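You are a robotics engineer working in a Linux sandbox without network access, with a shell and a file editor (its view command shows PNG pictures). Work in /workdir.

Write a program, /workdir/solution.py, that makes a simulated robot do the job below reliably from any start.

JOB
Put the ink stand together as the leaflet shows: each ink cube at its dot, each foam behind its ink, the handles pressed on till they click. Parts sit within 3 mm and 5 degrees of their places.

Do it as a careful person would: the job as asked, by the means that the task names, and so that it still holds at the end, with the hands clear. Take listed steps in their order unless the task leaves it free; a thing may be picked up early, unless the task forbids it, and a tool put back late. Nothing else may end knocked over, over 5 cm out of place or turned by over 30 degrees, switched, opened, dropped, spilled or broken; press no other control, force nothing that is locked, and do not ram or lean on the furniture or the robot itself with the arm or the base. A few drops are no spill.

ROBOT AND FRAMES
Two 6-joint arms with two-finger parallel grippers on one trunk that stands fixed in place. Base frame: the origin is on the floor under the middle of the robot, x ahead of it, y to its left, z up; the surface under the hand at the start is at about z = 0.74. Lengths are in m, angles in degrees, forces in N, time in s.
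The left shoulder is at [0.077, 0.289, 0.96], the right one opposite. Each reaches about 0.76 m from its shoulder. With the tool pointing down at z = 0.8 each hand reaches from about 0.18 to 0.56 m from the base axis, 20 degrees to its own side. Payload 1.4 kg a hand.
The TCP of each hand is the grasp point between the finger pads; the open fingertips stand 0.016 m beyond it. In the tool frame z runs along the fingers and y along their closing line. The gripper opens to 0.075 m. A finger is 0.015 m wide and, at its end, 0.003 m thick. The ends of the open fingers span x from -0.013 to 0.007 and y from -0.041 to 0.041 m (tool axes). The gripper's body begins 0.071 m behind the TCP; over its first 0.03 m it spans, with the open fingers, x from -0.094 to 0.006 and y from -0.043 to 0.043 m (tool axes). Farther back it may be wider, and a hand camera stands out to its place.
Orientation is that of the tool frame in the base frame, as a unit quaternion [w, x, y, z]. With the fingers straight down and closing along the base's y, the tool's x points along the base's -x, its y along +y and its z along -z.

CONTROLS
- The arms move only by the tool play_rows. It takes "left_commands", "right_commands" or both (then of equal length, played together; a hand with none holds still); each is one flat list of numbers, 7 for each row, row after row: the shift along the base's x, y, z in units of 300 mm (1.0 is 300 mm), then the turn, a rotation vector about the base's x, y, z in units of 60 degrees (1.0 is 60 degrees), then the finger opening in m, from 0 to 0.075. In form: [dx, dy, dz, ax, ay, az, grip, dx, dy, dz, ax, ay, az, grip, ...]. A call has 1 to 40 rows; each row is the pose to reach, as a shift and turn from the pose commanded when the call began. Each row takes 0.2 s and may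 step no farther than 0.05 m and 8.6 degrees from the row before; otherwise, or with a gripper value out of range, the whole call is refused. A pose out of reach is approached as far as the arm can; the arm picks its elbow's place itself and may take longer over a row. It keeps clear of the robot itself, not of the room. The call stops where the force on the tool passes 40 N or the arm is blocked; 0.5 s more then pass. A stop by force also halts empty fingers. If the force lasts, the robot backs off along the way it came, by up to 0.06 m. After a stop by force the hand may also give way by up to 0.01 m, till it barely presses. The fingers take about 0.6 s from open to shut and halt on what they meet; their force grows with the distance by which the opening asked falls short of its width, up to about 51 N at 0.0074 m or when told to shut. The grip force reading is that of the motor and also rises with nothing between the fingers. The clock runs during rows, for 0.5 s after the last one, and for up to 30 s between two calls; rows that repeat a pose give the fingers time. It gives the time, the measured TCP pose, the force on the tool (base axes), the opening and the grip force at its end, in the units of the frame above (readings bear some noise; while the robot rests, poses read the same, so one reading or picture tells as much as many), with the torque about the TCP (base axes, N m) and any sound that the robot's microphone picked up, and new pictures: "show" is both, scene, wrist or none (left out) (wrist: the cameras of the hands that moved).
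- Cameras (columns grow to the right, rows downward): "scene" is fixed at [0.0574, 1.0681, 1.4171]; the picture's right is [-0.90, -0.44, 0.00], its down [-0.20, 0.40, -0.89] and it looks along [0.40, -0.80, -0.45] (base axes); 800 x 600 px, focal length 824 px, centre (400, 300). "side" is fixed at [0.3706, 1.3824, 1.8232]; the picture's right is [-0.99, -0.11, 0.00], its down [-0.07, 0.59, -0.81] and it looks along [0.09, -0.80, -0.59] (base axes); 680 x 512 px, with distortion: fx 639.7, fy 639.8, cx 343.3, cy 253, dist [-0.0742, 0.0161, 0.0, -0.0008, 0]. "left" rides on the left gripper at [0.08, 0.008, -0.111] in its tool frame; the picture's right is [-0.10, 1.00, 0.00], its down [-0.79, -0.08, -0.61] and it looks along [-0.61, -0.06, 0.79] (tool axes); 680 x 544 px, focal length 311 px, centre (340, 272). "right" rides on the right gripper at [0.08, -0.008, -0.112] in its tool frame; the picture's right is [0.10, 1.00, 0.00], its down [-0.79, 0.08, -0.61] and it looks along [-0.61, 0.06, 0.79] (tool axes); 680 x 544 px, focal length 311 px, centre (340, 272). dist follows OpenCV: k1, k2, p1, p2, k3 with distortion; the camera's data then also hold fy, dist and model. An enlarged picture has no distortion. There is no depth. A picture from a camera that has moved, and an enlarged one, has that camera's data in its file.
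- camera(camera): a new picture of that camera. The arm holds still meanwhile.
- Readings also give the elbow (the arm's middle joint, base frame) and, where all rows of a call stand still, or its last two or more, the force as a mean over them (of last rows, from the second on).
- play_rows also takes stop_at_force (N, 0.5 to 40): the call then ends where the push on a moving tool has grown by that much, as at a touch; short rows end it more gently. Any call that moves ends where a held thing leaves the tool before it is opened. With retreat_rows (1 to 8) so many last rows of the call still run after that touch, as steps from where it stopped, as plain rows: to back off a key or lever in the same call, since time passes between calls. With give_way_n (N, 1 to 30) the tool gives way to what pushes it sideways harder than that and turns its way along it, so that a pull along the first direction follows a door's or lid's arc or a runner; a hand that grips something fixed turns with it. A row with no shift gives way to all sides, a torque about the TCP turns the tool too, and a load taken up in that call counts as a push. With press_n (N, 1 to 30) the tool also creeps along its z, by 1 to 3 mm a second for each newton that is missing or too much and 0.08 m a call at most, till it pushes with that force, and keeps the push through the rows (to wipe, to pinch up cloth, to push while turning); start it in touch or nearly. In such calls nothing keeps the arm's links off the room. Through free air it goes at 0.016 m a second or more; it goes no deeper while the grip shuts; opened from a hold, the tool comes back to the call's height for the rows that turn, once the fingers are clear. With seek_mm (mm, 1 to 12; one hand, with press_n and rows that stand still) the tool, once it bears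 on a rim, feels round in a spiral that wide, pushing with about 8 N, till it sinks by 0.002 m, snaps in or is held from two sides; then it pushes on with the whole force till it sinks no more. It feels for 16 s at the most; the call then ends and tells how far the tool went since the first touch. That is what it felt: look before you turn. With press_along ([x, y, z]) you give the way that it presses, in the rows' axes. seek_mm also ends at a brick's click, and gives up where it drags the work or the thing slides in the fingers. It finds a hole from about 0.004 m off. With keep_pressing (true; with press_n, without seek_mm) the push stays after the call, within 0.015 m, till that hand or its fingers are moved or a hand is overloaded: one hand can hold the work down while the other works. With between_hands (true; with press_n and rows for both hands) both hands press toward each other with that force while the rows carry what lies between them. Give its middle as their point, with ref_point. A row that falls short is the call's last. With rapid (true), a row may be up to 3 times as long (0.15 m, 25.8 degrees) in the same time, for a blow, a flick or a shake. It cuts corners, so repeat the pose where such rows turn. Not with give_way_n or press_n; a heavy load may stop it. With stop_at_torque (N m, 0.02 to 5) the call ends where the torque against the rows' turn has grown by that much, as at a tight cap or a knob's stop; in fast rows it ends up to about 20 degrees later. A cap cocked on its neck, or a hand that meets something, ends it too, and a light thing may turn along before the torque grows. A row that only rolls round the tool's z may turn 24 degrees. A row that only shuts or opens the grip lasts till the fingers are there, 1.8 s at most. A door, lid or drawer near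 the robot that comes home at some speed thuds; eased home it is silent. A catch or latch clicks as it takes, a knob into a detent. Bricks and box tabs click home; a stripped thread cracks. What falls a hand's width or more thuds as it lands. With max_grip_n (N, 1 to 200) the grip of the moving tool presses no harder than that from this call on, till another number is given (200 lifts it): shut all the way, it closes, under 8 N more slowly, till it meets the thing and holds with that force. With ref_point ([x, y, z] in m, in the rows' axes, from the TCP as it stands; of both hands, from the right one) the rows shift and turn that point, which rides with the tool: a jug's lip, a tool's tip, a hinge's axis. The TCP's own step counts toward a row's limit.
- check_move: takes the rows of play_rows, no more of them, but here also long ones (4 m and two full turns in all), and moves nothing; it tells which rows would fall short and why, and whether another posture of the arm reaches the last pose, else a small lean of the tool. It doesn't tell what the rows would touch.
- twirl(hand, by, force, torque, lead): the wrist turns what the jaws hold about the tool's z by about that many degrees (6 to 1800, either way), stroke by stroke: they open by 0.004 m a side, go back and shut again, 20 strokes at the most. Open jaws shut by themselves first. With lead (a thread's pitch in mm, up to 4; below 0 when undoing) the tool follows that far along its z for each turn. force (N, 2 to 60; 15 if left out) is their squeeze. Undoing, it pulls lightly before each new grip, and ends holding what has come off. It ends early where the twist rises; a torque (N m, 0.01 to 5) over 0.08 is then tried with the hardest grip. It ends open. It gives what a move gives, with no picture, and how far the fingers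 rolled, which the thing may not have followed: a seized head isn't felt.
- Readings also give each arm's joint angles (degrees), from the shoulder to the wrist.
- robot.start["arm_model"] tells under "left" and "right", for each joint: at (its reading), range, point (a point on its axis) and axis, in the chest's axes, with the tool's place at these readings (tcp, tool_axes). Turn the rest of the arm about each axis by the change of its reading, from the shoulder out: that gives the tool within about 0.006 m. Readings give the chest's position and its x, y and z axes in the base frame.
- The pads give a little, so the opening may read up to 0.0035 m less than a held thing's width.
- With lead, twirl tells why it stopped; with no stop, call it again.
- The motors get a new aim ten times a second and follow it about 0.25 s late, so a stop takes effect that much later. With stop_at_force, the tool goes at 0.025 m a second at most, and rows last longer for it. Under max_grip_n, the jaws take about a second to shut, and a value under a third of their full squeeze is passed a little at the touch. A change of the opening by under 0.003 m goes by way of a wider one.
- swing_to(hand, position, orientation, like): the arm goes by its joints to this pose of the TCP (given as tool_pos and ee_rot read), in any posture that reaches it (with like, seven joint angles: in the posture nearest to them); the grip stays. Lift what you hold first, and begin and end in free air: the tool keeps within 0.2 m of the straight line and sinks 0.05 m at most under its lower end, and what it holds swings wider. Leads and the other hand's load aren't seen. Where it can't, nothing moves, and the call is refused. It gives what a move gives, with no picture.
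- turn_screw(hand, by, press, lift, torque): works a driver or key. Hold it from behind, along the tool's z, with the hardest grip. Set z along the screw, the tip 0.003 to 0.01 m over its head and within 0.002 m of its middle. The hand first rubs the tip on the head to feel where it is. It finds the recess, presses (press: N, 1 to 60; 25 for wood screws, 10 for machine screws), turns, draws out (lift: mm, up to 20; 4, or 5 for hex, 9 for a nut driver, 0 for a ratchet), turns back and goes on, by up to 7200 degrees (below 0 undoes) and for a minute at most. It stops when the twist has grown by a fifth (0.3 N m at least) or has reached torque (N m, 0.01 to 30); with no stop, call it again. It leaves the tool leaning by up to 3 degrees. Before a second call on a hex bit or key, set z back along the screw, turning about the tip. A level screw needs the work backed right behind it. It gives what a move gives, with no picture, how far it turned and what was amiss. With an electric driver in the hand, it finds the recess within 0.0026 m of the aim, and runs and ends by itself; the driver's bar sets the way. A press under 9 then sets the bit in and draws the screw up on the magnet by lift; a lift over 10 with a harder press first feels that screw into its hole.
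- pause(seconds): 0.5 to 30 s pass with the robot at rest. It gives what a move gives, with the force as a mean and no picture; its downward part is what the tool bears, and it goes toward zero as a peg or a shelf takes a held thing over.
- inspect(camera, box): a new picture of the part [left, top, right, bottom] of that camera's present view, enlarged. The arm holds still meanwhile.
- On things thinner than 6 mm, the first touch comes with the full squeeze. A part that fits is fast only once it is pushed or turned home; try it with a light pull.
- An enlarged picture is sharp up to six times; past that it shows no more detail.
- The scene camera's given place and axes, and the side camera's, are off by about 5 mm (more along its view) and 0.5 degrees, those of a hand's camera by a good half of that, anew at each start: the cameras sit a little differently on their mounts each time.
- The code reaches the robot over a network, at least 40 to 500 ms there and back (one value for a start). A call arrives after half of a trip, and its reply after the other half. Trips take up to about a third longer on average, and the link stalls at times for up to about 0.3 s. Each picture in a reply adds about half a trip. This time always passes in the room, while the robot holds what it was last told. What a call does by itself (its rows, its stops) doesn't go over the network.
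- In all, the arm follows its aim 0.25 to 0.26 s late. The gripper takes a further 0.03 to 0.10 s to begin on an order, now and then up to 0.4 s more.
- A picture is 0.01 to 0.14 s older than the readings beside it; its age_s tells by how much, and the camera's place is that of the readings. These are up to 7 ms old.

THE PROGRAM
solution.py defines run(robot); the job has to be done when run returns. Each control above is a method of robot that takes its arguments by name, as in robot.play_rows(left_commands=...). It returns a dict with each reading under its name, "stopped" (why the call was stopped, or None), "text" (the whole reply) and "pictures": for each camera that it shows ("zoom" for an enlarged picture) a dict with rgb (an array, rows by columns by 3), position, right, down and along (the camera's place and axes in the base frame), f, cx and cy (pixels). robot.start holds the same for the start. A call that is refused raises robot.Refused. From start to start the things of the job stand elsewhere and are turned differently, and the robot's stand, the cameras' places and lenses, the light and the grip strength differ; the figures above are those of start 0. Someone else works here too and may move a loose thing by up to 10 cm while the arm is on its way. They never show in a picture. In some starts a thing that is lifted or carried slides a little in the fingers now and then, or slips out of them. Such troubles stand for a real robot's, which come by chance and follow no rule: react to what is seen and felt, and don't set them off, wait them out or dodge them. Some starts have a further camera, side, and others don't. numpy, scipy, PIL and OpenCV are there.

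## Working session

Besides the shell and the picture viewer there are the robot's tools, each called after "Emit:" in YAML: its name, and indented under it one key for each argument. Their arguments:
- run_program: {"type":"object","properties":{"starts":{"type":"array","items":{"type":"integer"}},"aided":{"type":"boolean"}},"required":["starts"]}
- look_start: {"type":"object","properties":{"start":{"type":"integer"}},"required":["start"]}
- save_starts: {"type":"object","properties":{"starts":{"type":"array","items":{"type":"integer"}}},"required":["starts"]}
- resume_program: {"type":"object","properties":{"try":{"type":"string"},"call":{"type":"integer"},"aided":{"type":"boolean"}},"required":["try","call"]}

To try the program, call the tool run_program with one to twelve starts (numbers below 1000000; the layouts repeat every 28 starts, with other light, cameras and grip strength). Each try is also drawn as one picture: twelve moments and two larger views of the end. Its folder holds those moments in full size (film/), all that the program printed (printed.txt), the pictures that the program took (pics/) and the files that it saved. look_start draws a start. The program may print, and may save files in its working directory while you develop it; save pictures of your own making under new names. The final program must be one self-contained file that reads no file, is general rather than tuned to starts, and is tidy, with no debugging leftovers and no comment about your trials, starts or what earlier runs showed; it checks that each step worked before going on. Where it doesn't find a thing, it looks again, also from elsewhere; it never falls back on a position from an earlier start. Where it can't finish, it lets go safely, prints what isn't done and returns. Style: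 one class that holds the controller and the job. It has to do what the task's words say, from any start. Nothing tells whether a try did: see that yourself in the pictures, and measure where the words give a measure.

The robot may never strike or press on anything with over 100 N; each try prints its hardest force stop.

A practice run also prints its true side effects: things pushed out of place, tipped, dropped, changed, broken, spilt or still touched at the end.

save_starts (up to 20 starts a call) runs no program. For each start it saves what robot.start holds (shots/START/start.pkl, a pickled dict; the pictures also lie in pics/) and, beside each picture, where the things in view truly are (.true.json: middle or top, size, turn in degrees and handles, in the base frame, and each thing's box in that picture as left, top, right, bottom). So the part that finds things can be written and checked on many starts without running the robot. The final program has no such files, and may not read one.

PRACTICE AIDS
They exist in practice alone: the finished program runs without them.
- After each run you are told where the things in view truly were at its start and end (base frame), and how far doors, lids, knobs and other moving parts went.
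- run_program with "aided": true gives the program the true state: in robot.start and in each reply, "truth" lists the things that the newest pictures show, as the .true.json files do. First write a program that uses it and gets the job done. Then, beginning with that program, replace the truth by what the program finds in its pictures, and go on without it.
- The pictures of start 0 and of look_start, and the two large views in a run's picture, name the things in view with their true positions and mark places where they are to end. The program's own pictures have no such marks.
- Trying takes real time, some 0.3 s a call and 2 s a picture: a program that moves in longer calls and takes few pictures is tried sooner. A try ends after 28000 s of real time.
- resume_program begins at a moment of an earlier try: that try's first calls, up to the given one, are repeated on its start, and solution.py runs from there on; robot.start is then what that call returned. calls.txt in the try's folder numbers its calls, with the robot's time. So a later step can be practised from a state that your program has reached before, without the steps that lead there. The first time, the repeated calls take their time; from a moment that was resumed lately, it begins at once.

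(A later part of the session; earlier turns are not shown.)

View /workdir/pics/m.png

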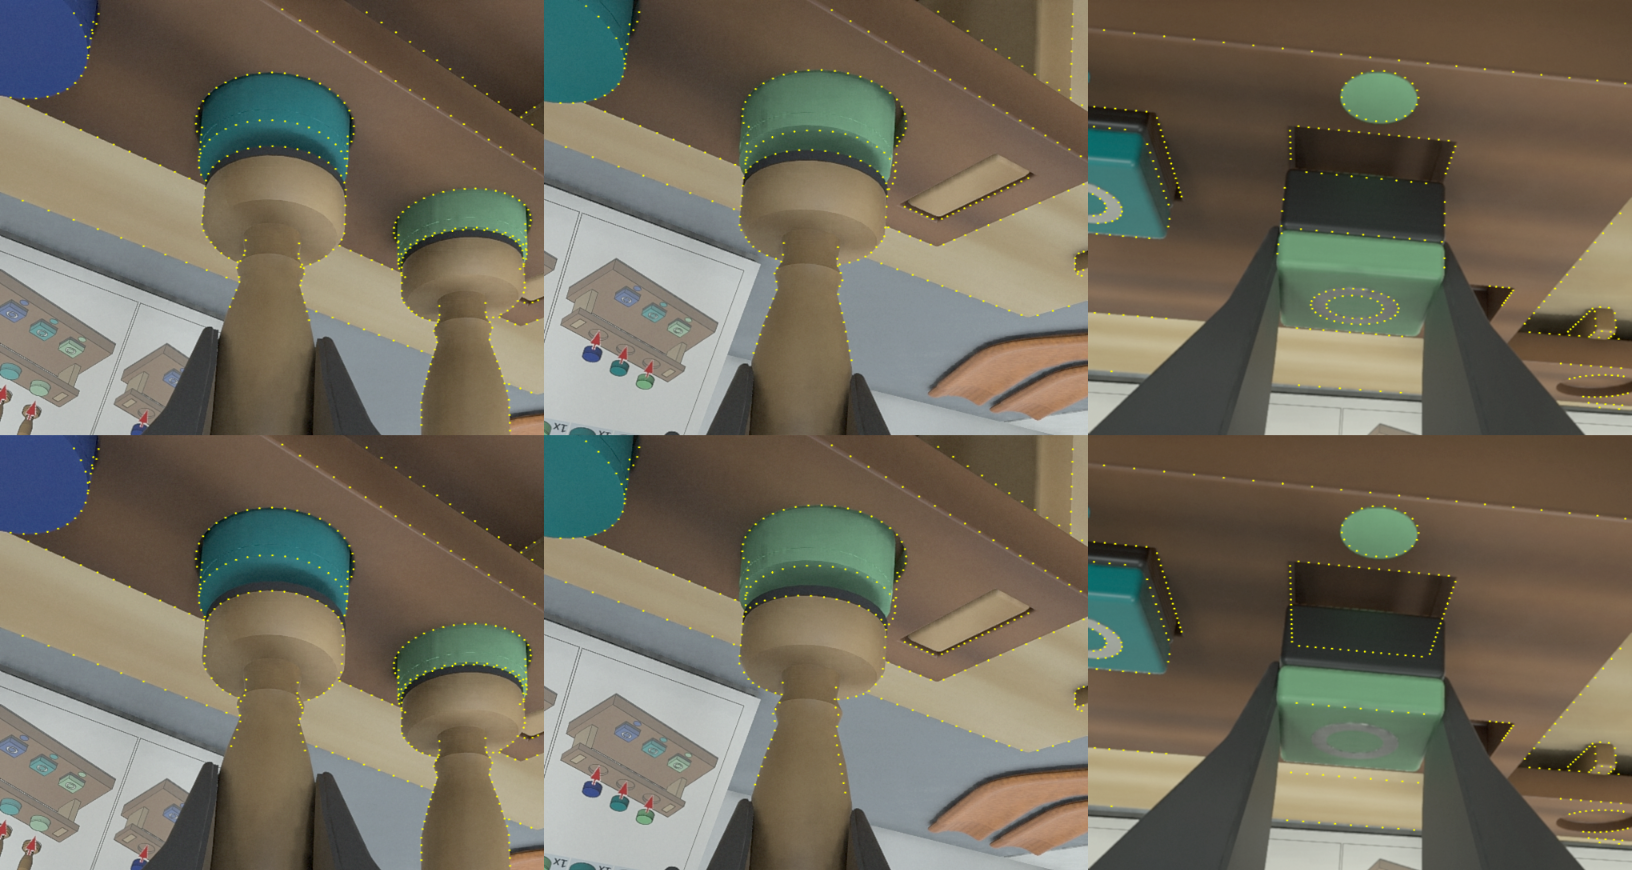

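```bash
cd /workdir/dev; wc -l *.py; cat build.sh; cat geo.py fit.py
```

```text
    52 ba.py
    35 base.py
    36 e1.py
    35 e2.py
    20 e3.py
   219 fit.py
   208 fit_v2.py
   297 geo.py
   859 job.py
   605 job_v1.py
   667 job_v2.py
   829 job_v3.py
    45 kin.py
    69 kit.py
    19 m1.py
   341 model.py
   216 model_v2.py
   315 model_v3.py
    11 mont.py
    97 probe.py
    72 probe_v2.py
    12 replay.py
     8 t1.py
    14 t10.py
    14 t11.py
    12 t12.py
    18 t13.py
    10 t14.py
    11 t15.py
    14 t16.py
    15 t17.py
    22 t18.py
    17 t19.py
    12 t2.py
    13 t20.py
     9 t21.py
    24 t22.py
    26 t23.py
     8 t24.py
    34 t25.py
     7 t26.py
    18 t27.py
    13 t3.py
    14 t4.py
    26 t5.py
    13 t6.py
    35 t7.py
    35 t8.py
    10 t9.py
     5 x1.py
    24 x2.py
     2 x3.py
    31 x4.py
    19 x5.py
    23 x6.py
    13 x7.py
  5628 total
#!/bin/bash
cd /workdir/dev
python3 - "$@" <<'PY'
import sys,re
out=''
for f in ['geo.py','fit.py','model.py','job.py']+sys.argv[1:]:
    s=open(f).read()
    s=re.sub(r'^from (geo|fit|model|job) import \*\n+','',s)
    out+=('\n\n' if out else '')+s
open('../solution.py','w').write(out)
PY
python3 -m py_compile ../solution.py
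import itertools
import re
from contextlib import suppress
from types import SimpleNamespace as Record

import cv2
import numpy as np
from scipy.optimize import least_squares
from scipy.spatial import ConvexHull
from scipy.spatial.transform import Rotation

MM = 0.001
X, Y, Z = np.eye(3)


# ---------------------------------------------------------------- poses (4 x 4)

def frame(position=(0, 0, 0), yaw=0.0, pitch=0.0, roll=0.0):
    pose = np.eye(4)
    pose[:3, :3] = Rotation.from_euler("ZYX", [yaw, pitch, roll], degrees=True).as_matrix()
    pose[:3, 3] = position
    return pose


def inv(pose):
    out = np.eye(4)
    out[:3, :3] = pose[:3, :3].T
    out[:3, 3] = -pose[:3, :3].T @ pose[:3, 3]
    return out


def apply(pose, points):
    return np.asarray(points) @ pose[:3, :3].T + pose[:3, 3]


def shifted(pose, shift):
    out = pose.copy()
    out[:3, 3] += shift
    return out


def step_pose(step):
    """Pose from a shift and a rotation vector."""
    pose = np.eye(4)
    pose[:3, :3] = Rotation.from_rotvec(step[3:]).as_matrix()
    pose[:3, 3] = step[:3]
    return pose


def pose_step(pose):
    return np.r_[pose[:3, 3], Rotation.from_matrix(pose[:3, :3]).as_rotvec()]


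def gap(start, end):
    """Shift and rotation vector from one pose to another, in the outer frame's axes."""
    turn = Rotation.from_matrix(end[:3, :3] @ start[:3, :3].T).as_rotvec()
    return np.r_[end[:3, 3] - start[:3, 3], turn]


def moved(pose, step):
    """The pose after a shift and a turn about its own origin, in the outer frame's axes."""
    out = shifted(pose, step[:3])
    out[:3, :3] = Rotation.from_rotvec(step[3:]).as_matrix() @ pose[:3, :3]
    return out


def yaw_of(pose):
    return np.degrees(np.arctan2(pose[1, 0], pose[0, 0]))


def tilt_of(pose):
    return np.degrees(np.arccos(np.clip(pose[2, 2], -1, 1)))


def unit(vectors):
    return vectors / (np.linalg.norm(vectors, axis=-1, keepdims=True) + 1e-12)


def spread(shift_mm, turn_deg):
    """Standard deviations of a pose, from millimetres and degrees."""
    return np.r_[np.broadcast_to(shift_mm, 3) * MM, np.radians(np.broadcast_to(turn_deg, 3))]


# ---------------------------------------------------------------- shapes (given in mm)
# A shape has edge samples, samples of its turned sides, and convex solids.
# Edge row: point, tangent, normals of both faces, rounding radius, length, tone.
# Side row: radius, height, radial and upward normal, length, tone.
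# Tone: +1 where the shape is darker than what is seen beside it, -1 lighter, 0 either.

def edge_rows(points, tangents, first, second, radius, length, tone):
    rows = np.zeros((len(points), 15))
    rows[:, 0:3], rows[:, 3:6] = np.asarray(points) * MM, tangents
    rows[:, 6:9], rows[:, 9:12] = first, second
    rows[:, 12:] = radius * MM, length * MM, tone
    return rows


def line(start, end, first, second, radius=0.0, tone=0, pitch=3.0):
    start, end = np.array(start, float), np.array(end, float)
    length = np.linalg.norm(end - start)
    count = max(2, round(length / pitch))
    part = (np.arange(count)[:, None] + 0.5) / count
    return edge_rows(start + part * (end - start), unit(end - start), first, second,
                     radius, length / count, tone)


def circle(centre, radius, first, second, tone=0, pitch=2.5):
    """A level circle; the faces' normals are given as (radial, upward)."""
    count = round(2 * np.pi * radius / pitch)
    angle = 2 * np.pi * np.arange(count) / count
    out = np.c_[np.cos(angle), np.sin(angle), np.zeros(count)]
    return edge_rows(np.array(centre) + radius * out, np.cross(Z, out), first[0] * out + first[1] * Z,
                     second[0] * out + second[1] * Z, 0, pitch / 2, tone)


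def solid(points):
    points = np.array(points, float) * MM
    planes = np.unique(ConvexHull(points).equations.round(9), axis=0)
    return Record(points=points, planes=planes)


def shape(edges=(), sides=(), solids=()):
    return Record(edges=np.vstack([np.zeros((0, 15)), *edges]),
                  sides=np.vstack([np.zeros((0, 6)), *sides]), solids=list(solids))


def joined(*shapes):
    return shape([s.edges for s in shapes], [s.sides for s in shapes],
                 [piece for s in shapes for piece in s.solids])


def block(centre, size, radius=0.0, tone=0, pitch=3.0):
    centre, half, axes = np.array(centre, float), np.array(size) / 2, np.eye(3)
    edges = []
    for along, (a, b) in enumerate([(1, 2), (0, 2), (0, 1)]):
        for sign_a, sign_b in itertools.product((-1, 1), repeat=2):
            first, second = sign_a * axes[a], sign_b * axes[b]
            middle = centre + (first + second) * (half - radius)
            reach = axes[along] * (half - radius - 0.5)
            edges.append(line(middle - reach, middle + reach, first, second, radius, tone, pitch))
    corners = centre + np.array(list(itertools.product((-1, 1), repeat=3))) * half
    return shape(edges, solids=[solid(corners)])


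def square_rim(centre, half_x, half_y):
    """The mouth of a rectangular hole in a level face."""
    edges = []
    for out, along, half, reach in ((X, Y, half_x, half_y), (Y, X, half_y, half_x)):
        for sign in (-1, 1):
            middle = np.array(centre) + sign * half * out
            edges.append(line(middle - (reach - 0.7) * along, middle + (reach - 0.7) * along,
                              Z, -sign * out, tone=-1, pitch=2.0))
    return shape(edges)


def turned(profile, pieces, sharp=(), tone=0):
    """A body of revolution from (radius, height) points; pieces are its convex runs."""
    profile = np.array(profile, float)
    run = np.diff(profile, axis=0)
    normals = np.vstack([(0, -1), unit(run)[:, ::-1] * (1, -1), (0, 1)])
    edges, sides = [], []
    for i, (radius, height) in enumerate(profile):
        below, above = normals[i], normals[i + 1]
        if below[0] * above[1] - below[1] * above[0] > 0:
            ring = circle((0, 0, height), radius, below, above, tone)
            ring[:, 12] = 0 if i in sharp else 0.01 * MM
            edges.append(ring)
    for start, way, normal in zip(profile, run, normals[1:]):
        length = np.linalg.norm(way)
        count = max(1, round(length / 2.0))
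        for part in (np.arange(count) + 0.5) / count:
            sides.append([*(start + part * way) * MM, *normal, length / count * MM, tone])
    angle = np.linspace(0, 2 * np.pi, 12, endpoint=False)
    solids = [solid([(r * np.cos(a), r * np.sin(a), h) for r, h in profile[first:last + 1] for a in angle])
              for first, last in pieces]
    return shape(edges, sides, solids)


def outline(form, eye):
    """Points, tangents, outward ways, lengths and tones of the lines that show from eye."""
    e = form.edges
    sight = unit(eye - e[:, :3])
    first, second = (np.sum(e[:, k:k + 3] * sight, 1) > 0.02 for k in (6, 9))
    bulge = e[:, 6:9] + e[:, 9:12]
    out = unit(np.cross(e[:, 3:6], sight))
    crease = first & second
    # Across a crease, "outward" is the way to the steeper of the two faces.
    steep = np.where(np.abs(e[:, 8:9]) < np.abs(e[:, 11:12]), e[:, 6:9], e[:, 9:12])
    out *= np.sign(np.sum(out * np.where(crease[:, None], steep, bulge), 1, keepdims=True) + 1e-9)
    keep = (first ^ second) | (crease & (e[:, 12] == 0))
    tone = np.where(crease & (e[:, 14] > 0), 0, e[:, 14])
    parts = [np.c_[e[:, :3] + e[:, 12:13] * out, e[:, 3:6], out, e[:, 13], tone][keep]]
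    radius, height, radial, upward, length, tone = form.sides.T
    cosine = (radial * radius - upward * (eye[2] - height)) / (radial * np.hypot(*eye[:2]) + 1e-12)
    for sign in (-1, 1):
        angle = np.arctan2(eye[1], eye[0]) + sign * np.arccos(np.clip(cosine, -1, 1))
        c, s = np.cos(angle), np.sin(angle)
        parts.append(np.c_[radius * c, radius * s, height, -upward * c, -upward * s, radial,
                           radial * c, radial * s, upward, length, tone][np.abs(cosine) < 0.9])
    return np.vstack(parts)


def hidden(points, eye, planes, margin):
    """Which points lie behind or in a convex solid grown by margin, as seen from eye."""
    at_eye = planes[:, :3] @ eye + planes[:, 3] - margin
    slope = (points - eye) @ planes[:, :3].T
    with np.errstate(divide="ignore", invalid="ignore"):
        cross = -at_eye / slope
    enter = np.where(slope < 0, cross, 0).max(1)
    leave = np.where(slope > 0, cross, 1).min(1)
    return np.maximum(enter, 0) < np.minimum(leave, 1)


# ---------------------------------------------------------------- pictures

def project(view, camera, points):
    local = apply(inv(camera), points)
    return local[..., :2] / np.maximum(local[..., 2:], 1e-3) * view.f + view.centre


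def ray_hit(view, camera, pixels, height):
    """Where the rays through these pixels meet a level plane."""
    pixels = np.atleast_2d(pixels)
    rays = np.c_[(pixels - view.centre) / view.f, np.ones(len(pixels))] @ camera[:3, :3].T
    return camera[:3, 3] + rays * ((height - camera[2, 3]) / np.minimum(rays[:, 2], -1e-3))[:, None]


def make_view(picture):
    camera = np.eye(4)
    axes = np.array([picture["right"], picture["down"], picture["along"]], float).T
    camera[:3, :3] = Rotation.from_matrix(axes).as_matrix()
    camera[:3, 3] = picture["position"]
    rgb = np.ascontiguousarray(picture["rgb"])
    return Record(rgb=rgb, smooth=cv2.GaussianBlur(rgb.astype(np.float32), (0, 0), 0.8), told=camera,
                  f=float(picture["f"]), centre=np.array([picture["cx"], picture["cy"]]) - 0.5, maps={})


def sample(image, pixels):
    """Bilinear values of an image at an array (n, m, 2) of pixels."""
    pixels = pixels.astype(np.float32)
    chunks = [cv2.remap(image, pixels[i:i + 30000, :, 0], pixels[i:i + 30000, :, 1], cv2.INTER_LINEAR,
                        borderMode=cv2.BORDER_REPLICATE) for i in range(0, len(pixels), 30000)]
    return np.concatenate(chunks)


def visible_lines(camera, bodies, others):
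    """The unhidden outline samples of bodies, in the outer frame, each with its body's index."""
    rows = []
    for index, body in enumerate(bodies):
        part = outline(body.shape, apply(inv(body.pose), camera[:3, 3]))
        turn = body.pose[:3, :3].T
        rows.append(np.c_[apply(body.pose, part[:, :3]), part[:, 3:6] @ turn, part[:, 6:9] @ turn,
                          part[:, 9:], np.full(len(part), index)])
    rows = np.vstack(rows)
    rows = rows[apply(inv(camera), rows[:, :3])[:, 2] > 0.03]
    lifted = rows[:, :3] + 0.7 * MM * unit(camera[:3, 3] - rows[:, :3])
    seen = np.ones(len(rows), bool)
    for index, body in enumerate([*bodies, *others]):
        back = inv(body.pose)
        points, eye = apply(back, lifted), apply(back, camera[:3, 3])
        own = rows[:, 11] == index
        for piece in body.shape.solids:
            if own.any():
                seen[own] &= ~hidden(points[own], eye, piece.planes, -0.9 * MM)
            test = seen & ~own
            seen[test] &= ~hidden(points[test], eye, piece.planes, body.blind)
    return rows[seen]


def image_lines(view, camera, rows, border=4):
    """The samples that fall in a view, with their pixels and image directions."""
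    pixel = project(view, camera, rows[:, :3])
    along = project(view, camera, rows[:, :3] + rows[:, 3:6] * rows[:, 9:10]) - pixel
    length = np.linalg.norm(along, axis=1)
    normal = unit(along)[:, ::-1] * (1, -1)
    outward = project(view, camera, rows[:, :3] + 0.1 * MM * rows[:, 6:9]) - pixel
    normal *= np.sign(np.sum(normal * outward, 1, keepdims=True) + 1e-12)
    size = np.array(view.rgb.shape[1::-1])
    keep = np.all((pixel > border) & (pixel < size - 1 - border), 1) & (length > 0.3)
    return rows[keep], pixel[keep], normal[keep], length[keep]


def edge_offsets(view, pixel, normal, length, tone, reach):
    """The three strongest edges within reach pixels along each normal: offsets and strengths."""
    steps = np.arange(-reach - 2, reach + 3)
    across = pixel[:, None] + steps[None, :, None] * normal[:, None]
    along = (normal[:, ::-1] * (1, -1) * np.clip(length / 3, 0.5, 4)[:, None])[:, None]
    profile = sum(sample(view.smooth, across + k * along) for k in (-1, -0.5, 0, 0.5, 1)) / 5
    slope = (profile[:, 2:] - profile[:, :-2]) / 2
    power = np.linalg.norm(slope, axis=2)
    left, middle, right = power[:, :-2], power[:, 1:-1], power[:, 2:]
    strength = middle / (profile[:, 2:-2].mean(2) + 25)
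    strength *= np.where(tone[:, None] * slope[:, 1:-1].sum(2) < 0, 0.25, 1)
    strength *= (middle > left) & (middle >= right)
    offset = steps[2:-2] + 0.5 * (left - right) / np.minimum(left - 2 * middle + right, -1e-6)
    best = np.argsort(-strength, axis=1)[:, :3]
    return np.take_along_axis(offset, best, 1), np.take_along_axis(strength, best, 1)
from geo import *


def edge_maps(view, blur):
    """For eight directions, how near each pixel lies to an edge that runs that way (0 to 1)."""
    if blur in view.maps:
        return view.maps[blur]
    smooth = cv2.GaussianBlur(view.smooth, (0, 0), 0.8)
    level = smooth.mean(2) + 25
    gx, gy = (cv2.Sobel(smooth, cv2.CV_32F, *order) / 8 for order in ((1, 0), (0, 1)))
    xx, xy, yy = (gx * gx).sum(2), (gx * gy).sum(2), (gy * gy).sum(2)
    maps = []
    for angle in np.arange(8) * np.pi / 8:
        c, s = float(np.cos(angle)), float(np.sin(angle))
        across = np.sqrt(np.maximum(c * c * xx + 2 * c * s * xy + s * s * yy, 0))
        along = np.sqrt(np.maximum(s * s * xx - 2 * c * s * xy + c * c * yy, 0))
        power = np.maximum(across - 1.2 * along, 0) / level
        power = power ** 2 / (power ** 2 + 0.04 ** 2)
        if blur > 1:
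            power = cv2.dilate(power, np.ones((2 * (blur // 2) + 1,) * 2))
        maps.append(cv2.GaussianBlur(power, (0, 0), 0.3 + blur / 2))
    view.maps[blur] = np.pad(np.array(maps), ((0, 0), (1, 1), (1, 1)))
    return view.maps[blur]


def edge_score(maps, pixel, normal):
    """Mean edge evidence of sets of samples; the last but one axis runs over a set."""
    way = np.round(np.arctan2(normal[..., 1], normal[..., 0]) * 8 / np.pi).astype(int) % 8
    column = np.clip(np.round(pixel[..., 0]).astype(int) + 1, 0, maps.shape[2] - 1)
    row = np.clip(np.round(pixel[..., 1]).astype(int) + 1, 0, maps.shape[1] - 1)
    return maps[way, row, column].mean(-1)


def thinned(length, count):
    """Indices of about count samples that lie evenly along the outline in the picture."""
    run = np.cumsum(np.minimum(length, 12))
    return np.unique(np.searchsorted(run, np.linspace(0, run[-1], count, endpoint=False)))


def rough_cameras(view, camera, rows, swing_deg, shift_mm, count):
    """The best few camera poses near this one that lay the outline on the picture's edges."""
    rows, _, normal, length = image_lines(view, camera, rows)
    if len(rows) < 20:
        return []
    pick = thinned(length, 220)
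    local, normal = apply(inv(camera), rows[pick, :3]), normal[pick]
    maps = edge_maps(view, 5)
    swing = np.radians(np.arange(-swing_deg, swing_deg + 0.1, 0.8))
    turns = np.array(list(itertools.product(swing, swing, np.radians([-3, 0, 3]))))
    matrices = Rotation.from_rotvec(turns).as_matrix().astype(np.float32)
    found = []
    for shift in itertools.product(np.array(shift_mm) * MM, repeat=3):
        seen = (local - shift).astype(np.float32) @ matrices
        score = edge_score(maps, seen[..., :2] / seen[..., 2:] * view.f + view.centre, normal)
        found.append((score.max(), camera @ step_pose(np.r_[shift, turns[score.argmax()]])))
    return [pose for _, pose in sorted(found, key=lambda item: -item[0])[:count]]


def fit(views, camera, bodies, others, loose, reaches):
    """Lay the outlines of bodies on the edges in pictures that were taken from one place.

    loose lists what may move: records with body (an index; None for the camera), axes (the frame
    of its motion), spread (of that motion) and step (the motion to begin with, and the result).
    Bodies that ride go with the camera. Returns the camera, the poses and the support by body.
    """
    for item in loose:
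        item.step = item.step.copy()
    prior = np.concatenate([item.spread for item in loose]) ** -2.0
    riding = np.array([body.rides for body in bodies])

    def placed():
        motion = {item.body: item.axes @ step_pose(item.step) @ inv(item.axes) for item in loose}
        carry = motion.get(None, np.eye(4))
        things = [at_pose(body, (carry if body.rides else np.eye(4)) @ motion.get(i, np.eye(4)) @ body.pose)
                  for i, body in enumerate([*bodies, *others])]
        return carry, things[:len(bodies)], things[len(bodies):]

    for reach in reaches:
        carry, now, blockers = placed()
        eye = carry @ camera
        lines = visible_lines(eye, now, blockers)
        slopes, offsets, strengths, scales, owners = [], [], [], [], []
        for view in views:
            rows, pixel, normal, length = image_lines(view, eye, lines)
            if not len(rows):
                continue
            zoom = np.sqrt(view.f / 311)
            offset, strength = edge_offsets(view, pixel, normal, length, rows[:, 10], round(reach * zoom))
            local = apply(inv(eye), rows[:, :3])
            pull = np.c_[normal, -np.sum(normal * local[:, :2], 1) / local[:, 2]] * view.f / local[:, 2:]
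            pull = pull @ eye[:3, :3].T
            owner, columns = rows[:, 11].astype(int), []
            for item in loose:
                if item.body is None:
                    axes, share = carry @ item.axes, -1.0 * ~riding[owner]
                else:
                    axes = (carry if riding[item.body] else np.eye(4)) @ shifted(
                        item.axes, item.axes[:3, :3] @ item.step[:3])
                    share = 1.0 * (owner == item.body)
                lever = np.cross(rows[:, :3] - axes[:3, 3], pull)
                columns.append(np.c_[pull @ axes[:3, :3], lever @ axes[:3, :3]] * share[:, None])
            slopes.append(np.hstack(columns) / zoom)
            offsets.append(offset / zoom)
            strengths.append(strength)
            scales.append(np.clip(length / 6, 0.2, 1))
            owners.append(owner)
        if not slopes:
            return Record(camera=eye, poses=[b.pose for b in now], seen=np.zeros(len(bodies)),
                          support=np.zeros(len(bodies)), covariance=np.diag(1 / prior))
        slope, offset, strength, scale, owner = (
            np.concatenate(part) for part in (slopes, offsets, strengths, scales, owners))
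        trust = strength ** 2 / (strength ** 2 + 0.04 ** 2) * (strength > 0.012)
        state = np.concatenate([item.step for item in loose])
        change = np.zeros(len(state))
        for width in np.array([0.6, 0.45, 0.33, 0.25, 0.25]) * reach:
            miss = offset - (slope @ change)[:, None]
            merit = trust * np.sqrt(strength) / (1 + (miss / width) ** 2)
            chosen = (np.arange(len(miss)), merit.argmax(1))
            weight = scale * trust[chosen] / (1 + (miss[chosen] / width) ** 2) ** 2 / max(0.7, width) ** 2
            normal_matrix = slope.T @ (slope * weight[:, None]) + np.diag(prior)
            change = np.linalg.solve(normal_matrix, slope.T @ (weight * offset[chosen]) - prior * state)
        for k, item in enumerate(loose):
            item.step += change[6 * k:6 * k + 6]
    miss = offset - (slope @ change)[:, None]
    agrees = np.max(trust * (np.abs(miss) < 0.8), 1) > 0.2
    seen = np.bincount(owner, scale, len(bodies))
    carry, now, _ = placed()
    return Record(camera=carry @ camera, poses=[body.pose for body in now], seen=seen,
                  support=np.bincount(owner, agrees * scale, len(bodies)) / np.maximum(seen, 1e-6),
                  covariance=np.linalg.inv(normal_matrix))


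def may_move(body, axes, deviation, step=None):
    return Record(body=body, axes=axes, spread=deviation, step=np.zeros(6) if step is None else step)


def at_pose(item, pose):
    return Record(**{**vars(item), "pose": pose})


def rate_shifts(view, camera, item, others, shifts, blur, count=70):
    """The edge evidence for a body after each of some short shifts."""
    rows, _, normal, length = image_lines(view, camera, visible_lines(camera, [item], others))
    if length.sum() < 60:
        return np.zeros(len(shifts))
    pick = thinned(length, count)
    local = apply(inv(camera), rows[pick, :3]).astype(np.float32)
    local = local + (shifts @ camera[:3, :3]).astype(np.float32)[:, None]
    pixel = local[..., :2] / np.maximum(local[..., 2:], 1e-3) * np.float32(view.f) + view.centre.astype(np.float32)
    return edge_score(edge_maps(view, blur), pixel, normal[pick])


def grid(first, second, reach, pitch):
    """Shifts that cover a square, spanned by two directions."""
    steps = np.arange(-reach, reach + pitch / 2, pitch)
    return np.array([a * first + b * second for a in steps for b in steps])


def likely_poses(view, camera, item, others, seeds, shifts, blur, count, samples=70):
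    """The best few distinct poses of a body among the shifts of some seed poses."""
    rated = []
    for seed in seeds:
        score = rate_shifts(view, camera, at_pose(item, seed), others, shifts, blur, samples)
        rated.append((score.max(), shifted(seed, shifts[score.argmax()])))
    best = []
    for score, pose in sorted(rated, key=lambda entry: -entry[0]):
        steps = [gap(pose, other) for other in best]
        if score > 0.2 and all(np.linalg.norm(s[:3]) > 6 * MM or np.linalg.norm(s[3:]) > 0.35 for s in steps):
            best.append(pose)
        if len(best) == count:
            break
    return best


def fit_body(views, camera, item, others, deviation, reaches=(5, 3, 2)):
    """Lay one body on the edges in pictures whose camera is known."""
    axes = frame(item.pose[:3, 3])
    result = fit(views, camera, [item], others, [may_move(0, axes, deviation)], reaches)
    return Record(pose=result.poses[0], support=result.support[0], seen=result.seen[0],
                  merit=merit_of(result.support[0], result.seen[0]))


def pull_in(views, camera, item, others, deviation):
    """Lay a body on the edges from a rough guess, again and again as long as it fits better."""
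    best, wide = fit_body(views, camera, item, others, deviation), item.pose
    while best.support > 0.15:
        again = fit_body(views, camera, at_pose(item, wide), others, deviation, (8, 5, 3, 2))
        if again.merit < best.merit + 2:
            break
        best, wide = again, again.pose
    return best


def merit_of(support, seen):
    """The evidence for a pose: outline that shows counts for it, outline that is missing against it."""
    return seen * (support - 0.45)


def colour_at(view, camera, points, others):
    """The median colour at those of some points that are in view; None if too few are."""
    pixel = project(view, camera, points)
    keep = np.all((pixel > 1) & (pixel < np.array(view.rgb.shape[1::-1]) - 2), 1)
    for item in others:
        back = inv(item.pose)
        for piece in item.shape.solids:
            keep &= ~hidden(apply(back, points), apply(back, camera[:3, 3]), piece.planes, item.blind)
    if keep.sum() < 3:
        return None
    return np.median(sample(view.smooth, pixel[None, keep])[0], axis=0)


def hue_of(colour):
    red, green, blue = colour
    return np.degrees(np.arctan2(np.sqrt(3) * (green - blue), 2 * red - green - blue)) % 360


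def is_inky(colour):
    """Whether a colour lies between green and blue, unlike the wood and the table."""
    return colour is not None and (colour[1:].max() - colour[0]) / (colour.max() + 10) > 0.17
```

```bash
cd /workdir/dev; cat model.py
```

```text
from fit import *


# ---------------------------------------------------------------- the kit, as the leaflet shows it (mm)

TABLE = 0.74
BOARD_TOP = TABLE + 9 * MM
BASE_TOP = BOARD_TOP + 22 * MM
ROW = (-60, 0, 60)
SIDES = (-102, 102)
POCKET_X, POCKET_DEPTH, DOT_X, SLOT_X = -32, 10, -60, 35
TENON, SHOULDER, BAR_HEIGHT, WELL_DEPTH, FOAM_HEIGHT = 12, 57, 12, 5, 15
# Where the board's holders and rests carry the tall and the long parts.
HOMES = {"upright": [(-2, 200, -20), (-2, 280, -20)], "bar": [(113, 232, -12)]}


import os
PADH=float(os.environ.get('PADH',2.5));CREASE=int(os.environ.get('CREASE',1))
def foam_shape(scale=1.0):
    radius, half = 15.85 * scale, FOAM_HEIGHT / 2
    return turned([(radius, half * (1 - scale)), (radius, half * (1 + scale))], [(0, 1)], sharp=(0, 1))


def handle_shape(foot=0):
    profile = [(15, 0), (15, 9), (13.5, 11), (5.6, 11.01), (5.6, 16), (7, 19), (6.1, 21.6),
               (10.2, 37.2), (10.2, 56.3), (7.5, 63)]
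    pad = shape([circle((0, 0, foot + PADH), 15, (1, 0), (1, 0))])
    return joined(turned(np.array(profile) + (0, foot), [(0, 2), (3, 6), (6, 9)]), pad)


# The base and the board have their origin in the top of the base's middle, the parts in their foot.
# A dauber is a handle that has clicked on its foam.
SHAPES = {
    "table": shape(solids=block((0, 0, -50), (2000, 2000, 100)).solids),
    "plinth": shape(solids=block((0, 0, 50), (330, 1000, 100)).solids),
    "base": joined(
        block((0, 0, -11), (140, 240, 22), tone=1, pitch=5),
        *[square_rim((POCKET_X, y, 0), 16.8, 16.8) for y in ROW],
        *[square_rim((SLOT_X, y, 0), 15.5, 6.5) for y in SIDES],
        shape([circle((DOT_X, y, 0.1), 7.1, (0, 1), (0, 1), pitch=2) for y in ROW])),
    "board": block((73, 0, -26.5), (310, 720, 9), radius=1.5, pitch=12),
    "stops": joined(
        *[block((x, y, -15), (70, 32, 14)) for x, y, _ in HOMES["upright"]],
        *[block((113, 232 + y, -17), (70, 8, 10)) for y in (-70, 70)],
        *[shape(solids=block((x, 0, -17), (8.5, 80, 10)).solids) for x in (-76.2, 76.2)],
        *[shape(solids=block((0, y, -17), (70, 8.5, 10)).solids) for y in (-126.2, 126.2)]),
    "cube": joined(
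        block((0, 0, 6.5), (32, 32, 13), 2.0), block((0, 0, 17.5), (32, 32, 9), 2.0),
        shape([circle((0, 0, 22.1), radius, (0, 1), (0, 1), pitch=2) for radius in (5.9, 9.1)])),
    "upright": joined(
        block((0, 0, 34.5), (50, 12, 45), 0.9),
        block((0, 0, 6.5), (30, 12, 13), 0.9), block((0, 0, 62.5), (30, 12, 13), 0.9),
        shape([line((side * x, -5, 34.5 + end * z), (side * x, 5, 34.5 + end * z), side * X, end * Z, pitch=2)
               for x, z in ((24.7, 22.2), (14.7, 34.2))[:2*CREASE] for side in (-1, 1) for end in (-1, 1)])),
    "bar": joined(
        block((0, 0, 6), (54, 240, BAR_HEIGHT), tone=1, pitch=4),
        *[square_rim((0, y, BAR_HEIGHT), 15.5, 6.6) for y in SIDES],
        shape([circle((0, y, BAR_HEIGHT), 17.2, (0, 1), (-1, 0), tone=-1) for y in ROW])),
    "foam": foam_shape(),
    "handle": handle_shape(),
    "dauber": joined(foam_shape(), handle_shape(FOAM_HEIGHT)),
}


def rings(*circles, centre=(0, 0, 0)):
    """Points on level circles, each given by its radius and its height."""
    angle = np.arange(16) * np.pi / 8
    return np.vstack([np.c_[r * np.cos(angle), r * np.sin(angle), h + 0 * angle] + centre for r, h in circles]) * MM


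def grip(width, height, yaw=0, offset=0, cost=0):
    """A place for the finger pads on a part; they close along the y of its pose."""
    return Record(width=width, pose=frame((0, offset * MM, height * MM), yaw), cost=cost + (offset / 60) ** 2)


def resting(kind, turn):
    """The pose of a part that is turned so and lies on a floor, with its middle over the origin."""
    points = apply(turn, np.vstack([piece.points for piece in SHAPES[kind].solids]))
    return shifted(turn, -np.r_[(points.min(0) + points.max(0))[:2] / 2, points[:, 2].min()])


def part_facts(kind, height, turns, grips, squeeze, skin, tipped=(), flips=False, feet=(0,), rocks=0):
    """What there is to know about a kind of part.

    turns: in how many yaws it looks the same; flips: whether it does upside down too;
    squeeze: the grip force (N); skin: circles on which its colour shows;
    tipped: pitch and roll of the ways in which it can lie; feet: the y of what must find its seat;
    rocks: the tilt from which it surely falls back on the face that it lay on.
    """
    alike = [frame(yaw=360 * k / turns) for k in range(turns)]
    alike += [frame(height * MM * Z, roll=180) @ turn for turn in alike if flips]
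    rests = [resting(kind, frame(pitch=pitch, roll=roll)) for pitch, roll in [(0, 0), *tipped]]
    return Record(middle=height / 2 * MM * Z, turns=turns, alike=alike, grips=grips, squeeze=squeeze,
                  skin=rings(*skin), rests=rests, feet=np.outer(feet, Y) * MM, rocks=rocks)


ROUND = 24
# In the order of the leaflet's steps.
PARTS = {
    "cube": part_facts("cube", 22, 4, [grip(32, 14.5), grip(32, 7.5, cost=1)], 25, [(12, 22), (16.5, 17.5)], [(90, 0), (180, 0)],
                       rocks=24),
    "upright": part_facts("upright", 69, 2, [grip(12, 45), grip(50, 45, 90, cost=3)], 40, [(6, 35), (6, 45)],
                          [(0, 90), (90, 0)], flips=True),
    "bar": part_facts("bar", 12, 2, [grip(54, 0, 90, y) for y in range(-60, 61, 20)], 40, [(24, 12)], feet=SIDES),
    "foam": part_facts("foam", 15, ROUND, [grip(32, 12)], 6, [(11, 15), (16, 7.5)], [(90, 0)], flips=True,
                       rocks=35),
    "dauber": part_facts("dauber", 78, ROUND, [grip(20, 59)], 40, [(16, 11), (11, 0)], [(95.7, 0)], rocks=8),
    "handle": part_facts("handle", 63, ROUND, [grip(20, 44)], 40, [(10.2, 47)], [(95.8, 0)], rocks=12),
}
COUNTS = {"bar": 1, "upright": 2, "cube": 3, "foam": 3, "handle": 3}
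INKED = ("cube", "foam", "dauber")


def yaws_for(kind, way, step):
    """Turns about the vertical, so many degrees apart, for a part that stands or lies in some way."""
    return np.arange(0, 360 // PARTS[kind].turns if abs(way[2, 2]) > 0.999 else 360, step)


def middle_of(part):
    return apply(part.pose, PARTS[part.kind].middle)


def lowest_of(part):
    return min(piece.low[2] for piece in placed_solids([part]))


def unspun(item, pose):
    """A new pose for a thing; a round one keeps its turn about its own axis."""
    if item.kind in PARTS and PARTS[item.kind].turns == ROUND:
        return pose @ frame(yaw=yaw_of(inv(pose) @ item.pose))
    return pose


def swivelled(part, **angles):
    """The pose of a part after a turn about its middle, in the outer frame's axes."""
    return frame(middle_of(part), **angles) @ frame(-middle_of(part)) @ part.pose


def seat_on(on, position, sink):
    """A place for a part's foot on another thing, so many mm under the mouth that leads to it."""
    return Record(on=on, offset=frame((np.array(position) - sink * Z) * MM), sink=sink)


def place_of(seat):
    return seat.on.pose @ seat.offset


# ---------------------------------------------------------------- the hand

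OPEN = 0.075
PAD = np.array([-1, 0, 10]) * MM


def fingertips(tool, width=0):
    return apply(tool, np.array([(x, side * width / 2, 16) for x in (-4, 6.5) for side in (-1, 1)]) * MM)


def placing(part, seat, grasp):
    """The tool pose that puts a part in a seat; on the table, it may rock the last of a turn by itself."""
    pose = place_of(seat)
    tool, rocks = pose @ inv(grasp), 0 if seat.sink else PARTS[part.kind].rocks
    lean = np.degrees(np.arctan2(-tool[2, 0], -tool[2, 2]))
    short = np.clip(lean - np.clip(lean, -30, 35), -rocks, rocks)
    if short:
        tool = tool @ frame(pitch=short)
        tool[2, 3] += lowest_of(at_pose(part, pose)) - lowest_of(at_pose(part, tool @ grasp))
    return tool


def depth_of(part, tool):
    """How far below the top of a part the fingertips reach, in mm."""
    return (max(piece.high[2] for piece in placed_solids([part])) - fingertips(tool)[:, 2].min()) / MM


def finger_shape(side):
    """One finger in the tool's axes, with its inner face at y = 0."""
    def at(*points):
        return np.array(points, float) * (1, side, 1)

    tip = at(*[(x, y, 16.3) for x in (-4, 6.5) for y in (0, 3)])
    knee = at(*[(x, y, -7) for x in (-24, 6.5) for y in (0, 7.3)])
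    root = at(*[(x, y, z) for x, z in ((-60, -48), (6.5, -48), (6.5, -71), (-94, -71)) for y in (0, 24)])
    outer = [at((6.5, 3.53, 13), (6.5, 6.75, -5)), at((6.5, 7.88, -11), (6.5, 19.26, -38))]
    inner = [at((-6.32, 0, 12), (-15.22, 0, 2)), at((-18.11, 0, -2), (-31.39, 0, -24))]
    edges = [line(*ends, X, side * Y, tone=1, pitch=2) for ends in outer]
    edges += [line(*ends, -side * Y, unit(Z - X), tone=1, pitch=2) for ends in inner]
    edges += [line(*at((6.5, 0.7, 16), (6.5, 2.5, 16)), X, Z, tone=1, pitch=0.6)]
    return shape(edges, solids=[solid(np.vstack([tip, knee])), solid(np.vstack([knee, root]))])


FINGERS = {side: finger_shape(side) for side in (-1, 1)}
PALM = shape(solids=block((-44, 0, -130), (104, 100, 146)).solids)
HAND_CAMERA = shape(solids=block((61, 0, -120), (106, 50, 44)).solids)


def body(kind, pose, blind=0.5 * MM):
    """A thing in the room; it hides what lies behind it, and blind farther round."""
    return Record(kind=kind, shape=SHAPES[kind], pose=pose, blind=blind, rides=False)


def gripper(tool, opening):
    """The two fingers and the palm."""
    fingers = [Record(shape=FINGERS[side], pose=tool @ frame(side * opening / 2 * Y), blind=2.0 * MM, rides=True)
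               for side in (-1, 1)]
    return [*fingers, Record(shape=PALM, pose=tool, blind=2.0 * MM, rides=True)]


def placed_solids(bodies):
    """The convex solids of bodies in the outer frame: corners, planes and a bounding box each."""
    out = []
    for item in bodies:
        for piece in item.shape.solids:
            points, normals = apply(item.pose, piece.points), piece.planes[:, :3] @ item.pose[:3, :3].T
            out.append(Record(points=points, normals=normals, low=points.min(0), high=points.max(0),
                              levels=piece.planes[:, 3] - normals @ item.pose[:3, 3]))
    return out


def clearance(firsts, seconds, enough=0.03):
    """A lower bound of the distance between two sets of placed solids, up to enough."""
    least = enough
    if not seconds:
        return least
    low, high = np.array([b.low for b in seconds]), np.array([b.high for b in seconds])
    for a in firsts:
        boxes = np.maximum(low - a.high, a.low - high).max(1)
        for index in np.flatnonzero(boxes < least):
            b = seconds[index]
            least = min(least, max(boxes[index], (b.points @ a.normals.T + a.levels).min(0).max(),
                                   (a.points @ b.normals.T + b.levels).min(0).max()))
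    return least


# ---------------------------------------------------------------- arms

def arm_geometry(model, chest):
    """Lengths, joint zeros and ranges of an arm, from the robot's own model of it."""
    used = [0, 1, 3, 4, 5, 6]
    point, axis = np.array(model["point"])[used] + chest, unit(np.array(model["axis"])[used])
    tool = frame(np.array(model["tcp"]) + chest)
    tool[:3, :3] = Rotation.from_matrix(np.array(model["tool_axes"]).T).as_matrix()
    wrist = point[5] + axis[5] * np.dot(point[4] - point[5], axis[5])
    upper, fore, link = np.linalg.norm(np.diff([*point[1:4], wrist], axis=0), axis=1)
    arm = Record(foot=np.r_[point[0, :2], point[1, 2]], offset=np.linalg.norm((point[1] - point[0])[:2]),
                 upper=upper, fore=fore, link=link, wrist=apply(inv(tool), wrist), zero=np.zeros(6),
                 sign=np.ones(6), limits=np.array(model["range"], float)[used])
    arm.sign = np.sign(np.sum(posture(arm, tool).jacobian[3:].T * axis, 1))
    arm.zero = np.array(model["at"])[used] - posture(arm, tool).joints
    arm.limits[2, 0] = arm.zero[2] + LEAST_BEND
    return arm


LEAST_BEND = 24.0
STIFFNESS = np.array([80, 80, 110, 60, 10, 10])


def posture(arm, tool):
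    """Joint angles for a tool pose, their least distance from a limit, and the Jacobian."""
    wrist, along = apply(tool, arm.wrist), tool[:3, 2]
    out = unit((wrist - arm.foot) * (1, 1, 0))
    side = np.array([-out[1], out[0], 0])
    link = unit(along - np.dot(along, side) * side)
    shoulder, knuckle = arm.foot + arm.offset * out, wrist - arm.link * link
    span = knuckle - shoulder
    cosine = (span @ span - arm.upper ** 2 - arm.fore ** 2) / (2 * arm.upper * arm.fore)
    bend = np.arccos(np.clip(cosine, -1, 1))
    rise = np.arctan2(span @ out, span[2]) - np.arctan2(arm.fore * np.sin(bend),
                                                        arm.upper + arm.fore * np.cos(bend))
    elbow = shoulder + arm.upper * (np.sin(rise) * out + np.cos(rise) * Z)
    hinge = np.dot(link, out) * Z - link[2] * out
    angles = [-np.arctan2(out[1], out[0]), rise, bend, np.arctan2(link @ out, link[2]) % (2 * np.pi) - rise - bend,
              np.arcsin(np.clip(along @ side, -1, 1)), np.arctan2(-tool[:3, 1] @ hinge, -tool[:3, 0] @ hinge)]
    joints = np.degrees(angles) * arm.sign + arm.zero
    margin = np.minimum(joints - arm.limits[:, 0], arm.limits[:, 1] - joints).min() - 100 * max(cosine - 1, 0)
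    axes = np.array([-Z, side, side, side, hinge, -along]) * arm.sign[:, None]
    levers = tool[:3, 3] - np.array([arm.foot, shoulder, elbow, knuckle, wrist, wrist])
    return Record(joints=joints, margin=margin, side=side, jacobian=np.c_[np.cross(axes, levers), axes].T)


def tool_at(arm, joints):
    turn, rise, bend, nod, tilt, roll = (joints - arm.zero) * arm.sign
    return (frame(arm.foot, -turn) @ frame(arm.offset * X, 0, rise) @ frame(arm.upper * Z, 0, bend)
            @ frame(arm.fore * Z, 0, nod) @ frame(arm.link * Z, 0, 0, -tilt) @ frame(yaw=-roll) @ frame(-arm.wrist))


def within_reach(arm, tool, margin=8.0):
    """The pose, leaning as much farther outward as the arm needs to reach it with a margin."""
    outward = np.r_[0, 0, 0, -posture(arm, tool).side]
    options = [moved(tool, outward * np.radians(lean)) for lean in range(0, 50, 2)]
    return max(options, key=lambda pose: min(posture(arm, pose).margin, margin))


def eased(between, pace):
    """Poses between(0 < part <= 1) that start and end gently, at most pace m apart."""
    marks = [between(part) for part in np.linspace(0, 1, 9)]
    steps = np.array([gap(a, b) for a, b in zip(marks, marks[1:])])
    longest = max(np.linalg.norm(steps[:, :3], axis=1).max(), 0.27 * np.linalg.norm(steps[:, 3:], axis=1).max())
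    count = int(np.ceil(1.5 * 8 * longest / pace + 1e-6))
    parts = np.arange(1, count + 1) / count
    return [between(part) for part in parts ** 2 * (3 - 2 * parts)]


def straight(start, end, pace=0.03):
    step = gap(start, end)
    return eased(lambda part: moved(start, part * step), pace)


def swung(arm, start, end, pace=0.034):
    first, last = posture(arm, start).joints, posture(arm, end).joints
    return eased(lambda part: tool_at(arm, first + part * (last - first)), pace)[:-1] + [end]


def distance(first, second):
    """How far apart two poses are, counting a turn as the way of a point 0.15 m off."""
    step = gap(first, second)
    return np.linalg.norm(np.r_[step[:3], 0.15 * step[3:]])


def error_terms(arm, tool):
    """How each likely cause of error puts the tool off its reading, by one standard deviation.

    The causes are the joints' zeros, their sag, the seat of the hand and the seat of the arm.
    """
    jacobian = posture(arm, tool).jacobian
    hand = np.kron(np.eye(2), tool[:3, :3])
    seat = np.eye(6)
    seat[:3, 3:] = np.cross(np.eye(3), tool[:3, 3] - arm.foot).T
    return np.hstack([jacobian * np.radians(2), jacobian * jacobian[2] * np.radians(2),
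                      hand * spread(6, 2.5), seat * spread((15, 15, 6), 1.2)])


def yielding(arm, tool, point):
    """How the tool gives way while a point on it is pushed up by a unit length."""
    jacobian, lever = posture(arm, tool).jacobian, tool[:3, :3] @ point
    step = jacobian @ (jacobian.T @ np.r_[Z, np.cross(lever, Z)] / STIFFNESS)
    return step / (step[:3] + np.cross(step[3:], lever))[2]


def pointing(position, yaw=0.0, lean=0.0):
    """A tool pose with the fingers down, leaning by so many degrees toward the yaw's direction."""
    return frame(position, yaw, 180 - lean)
```

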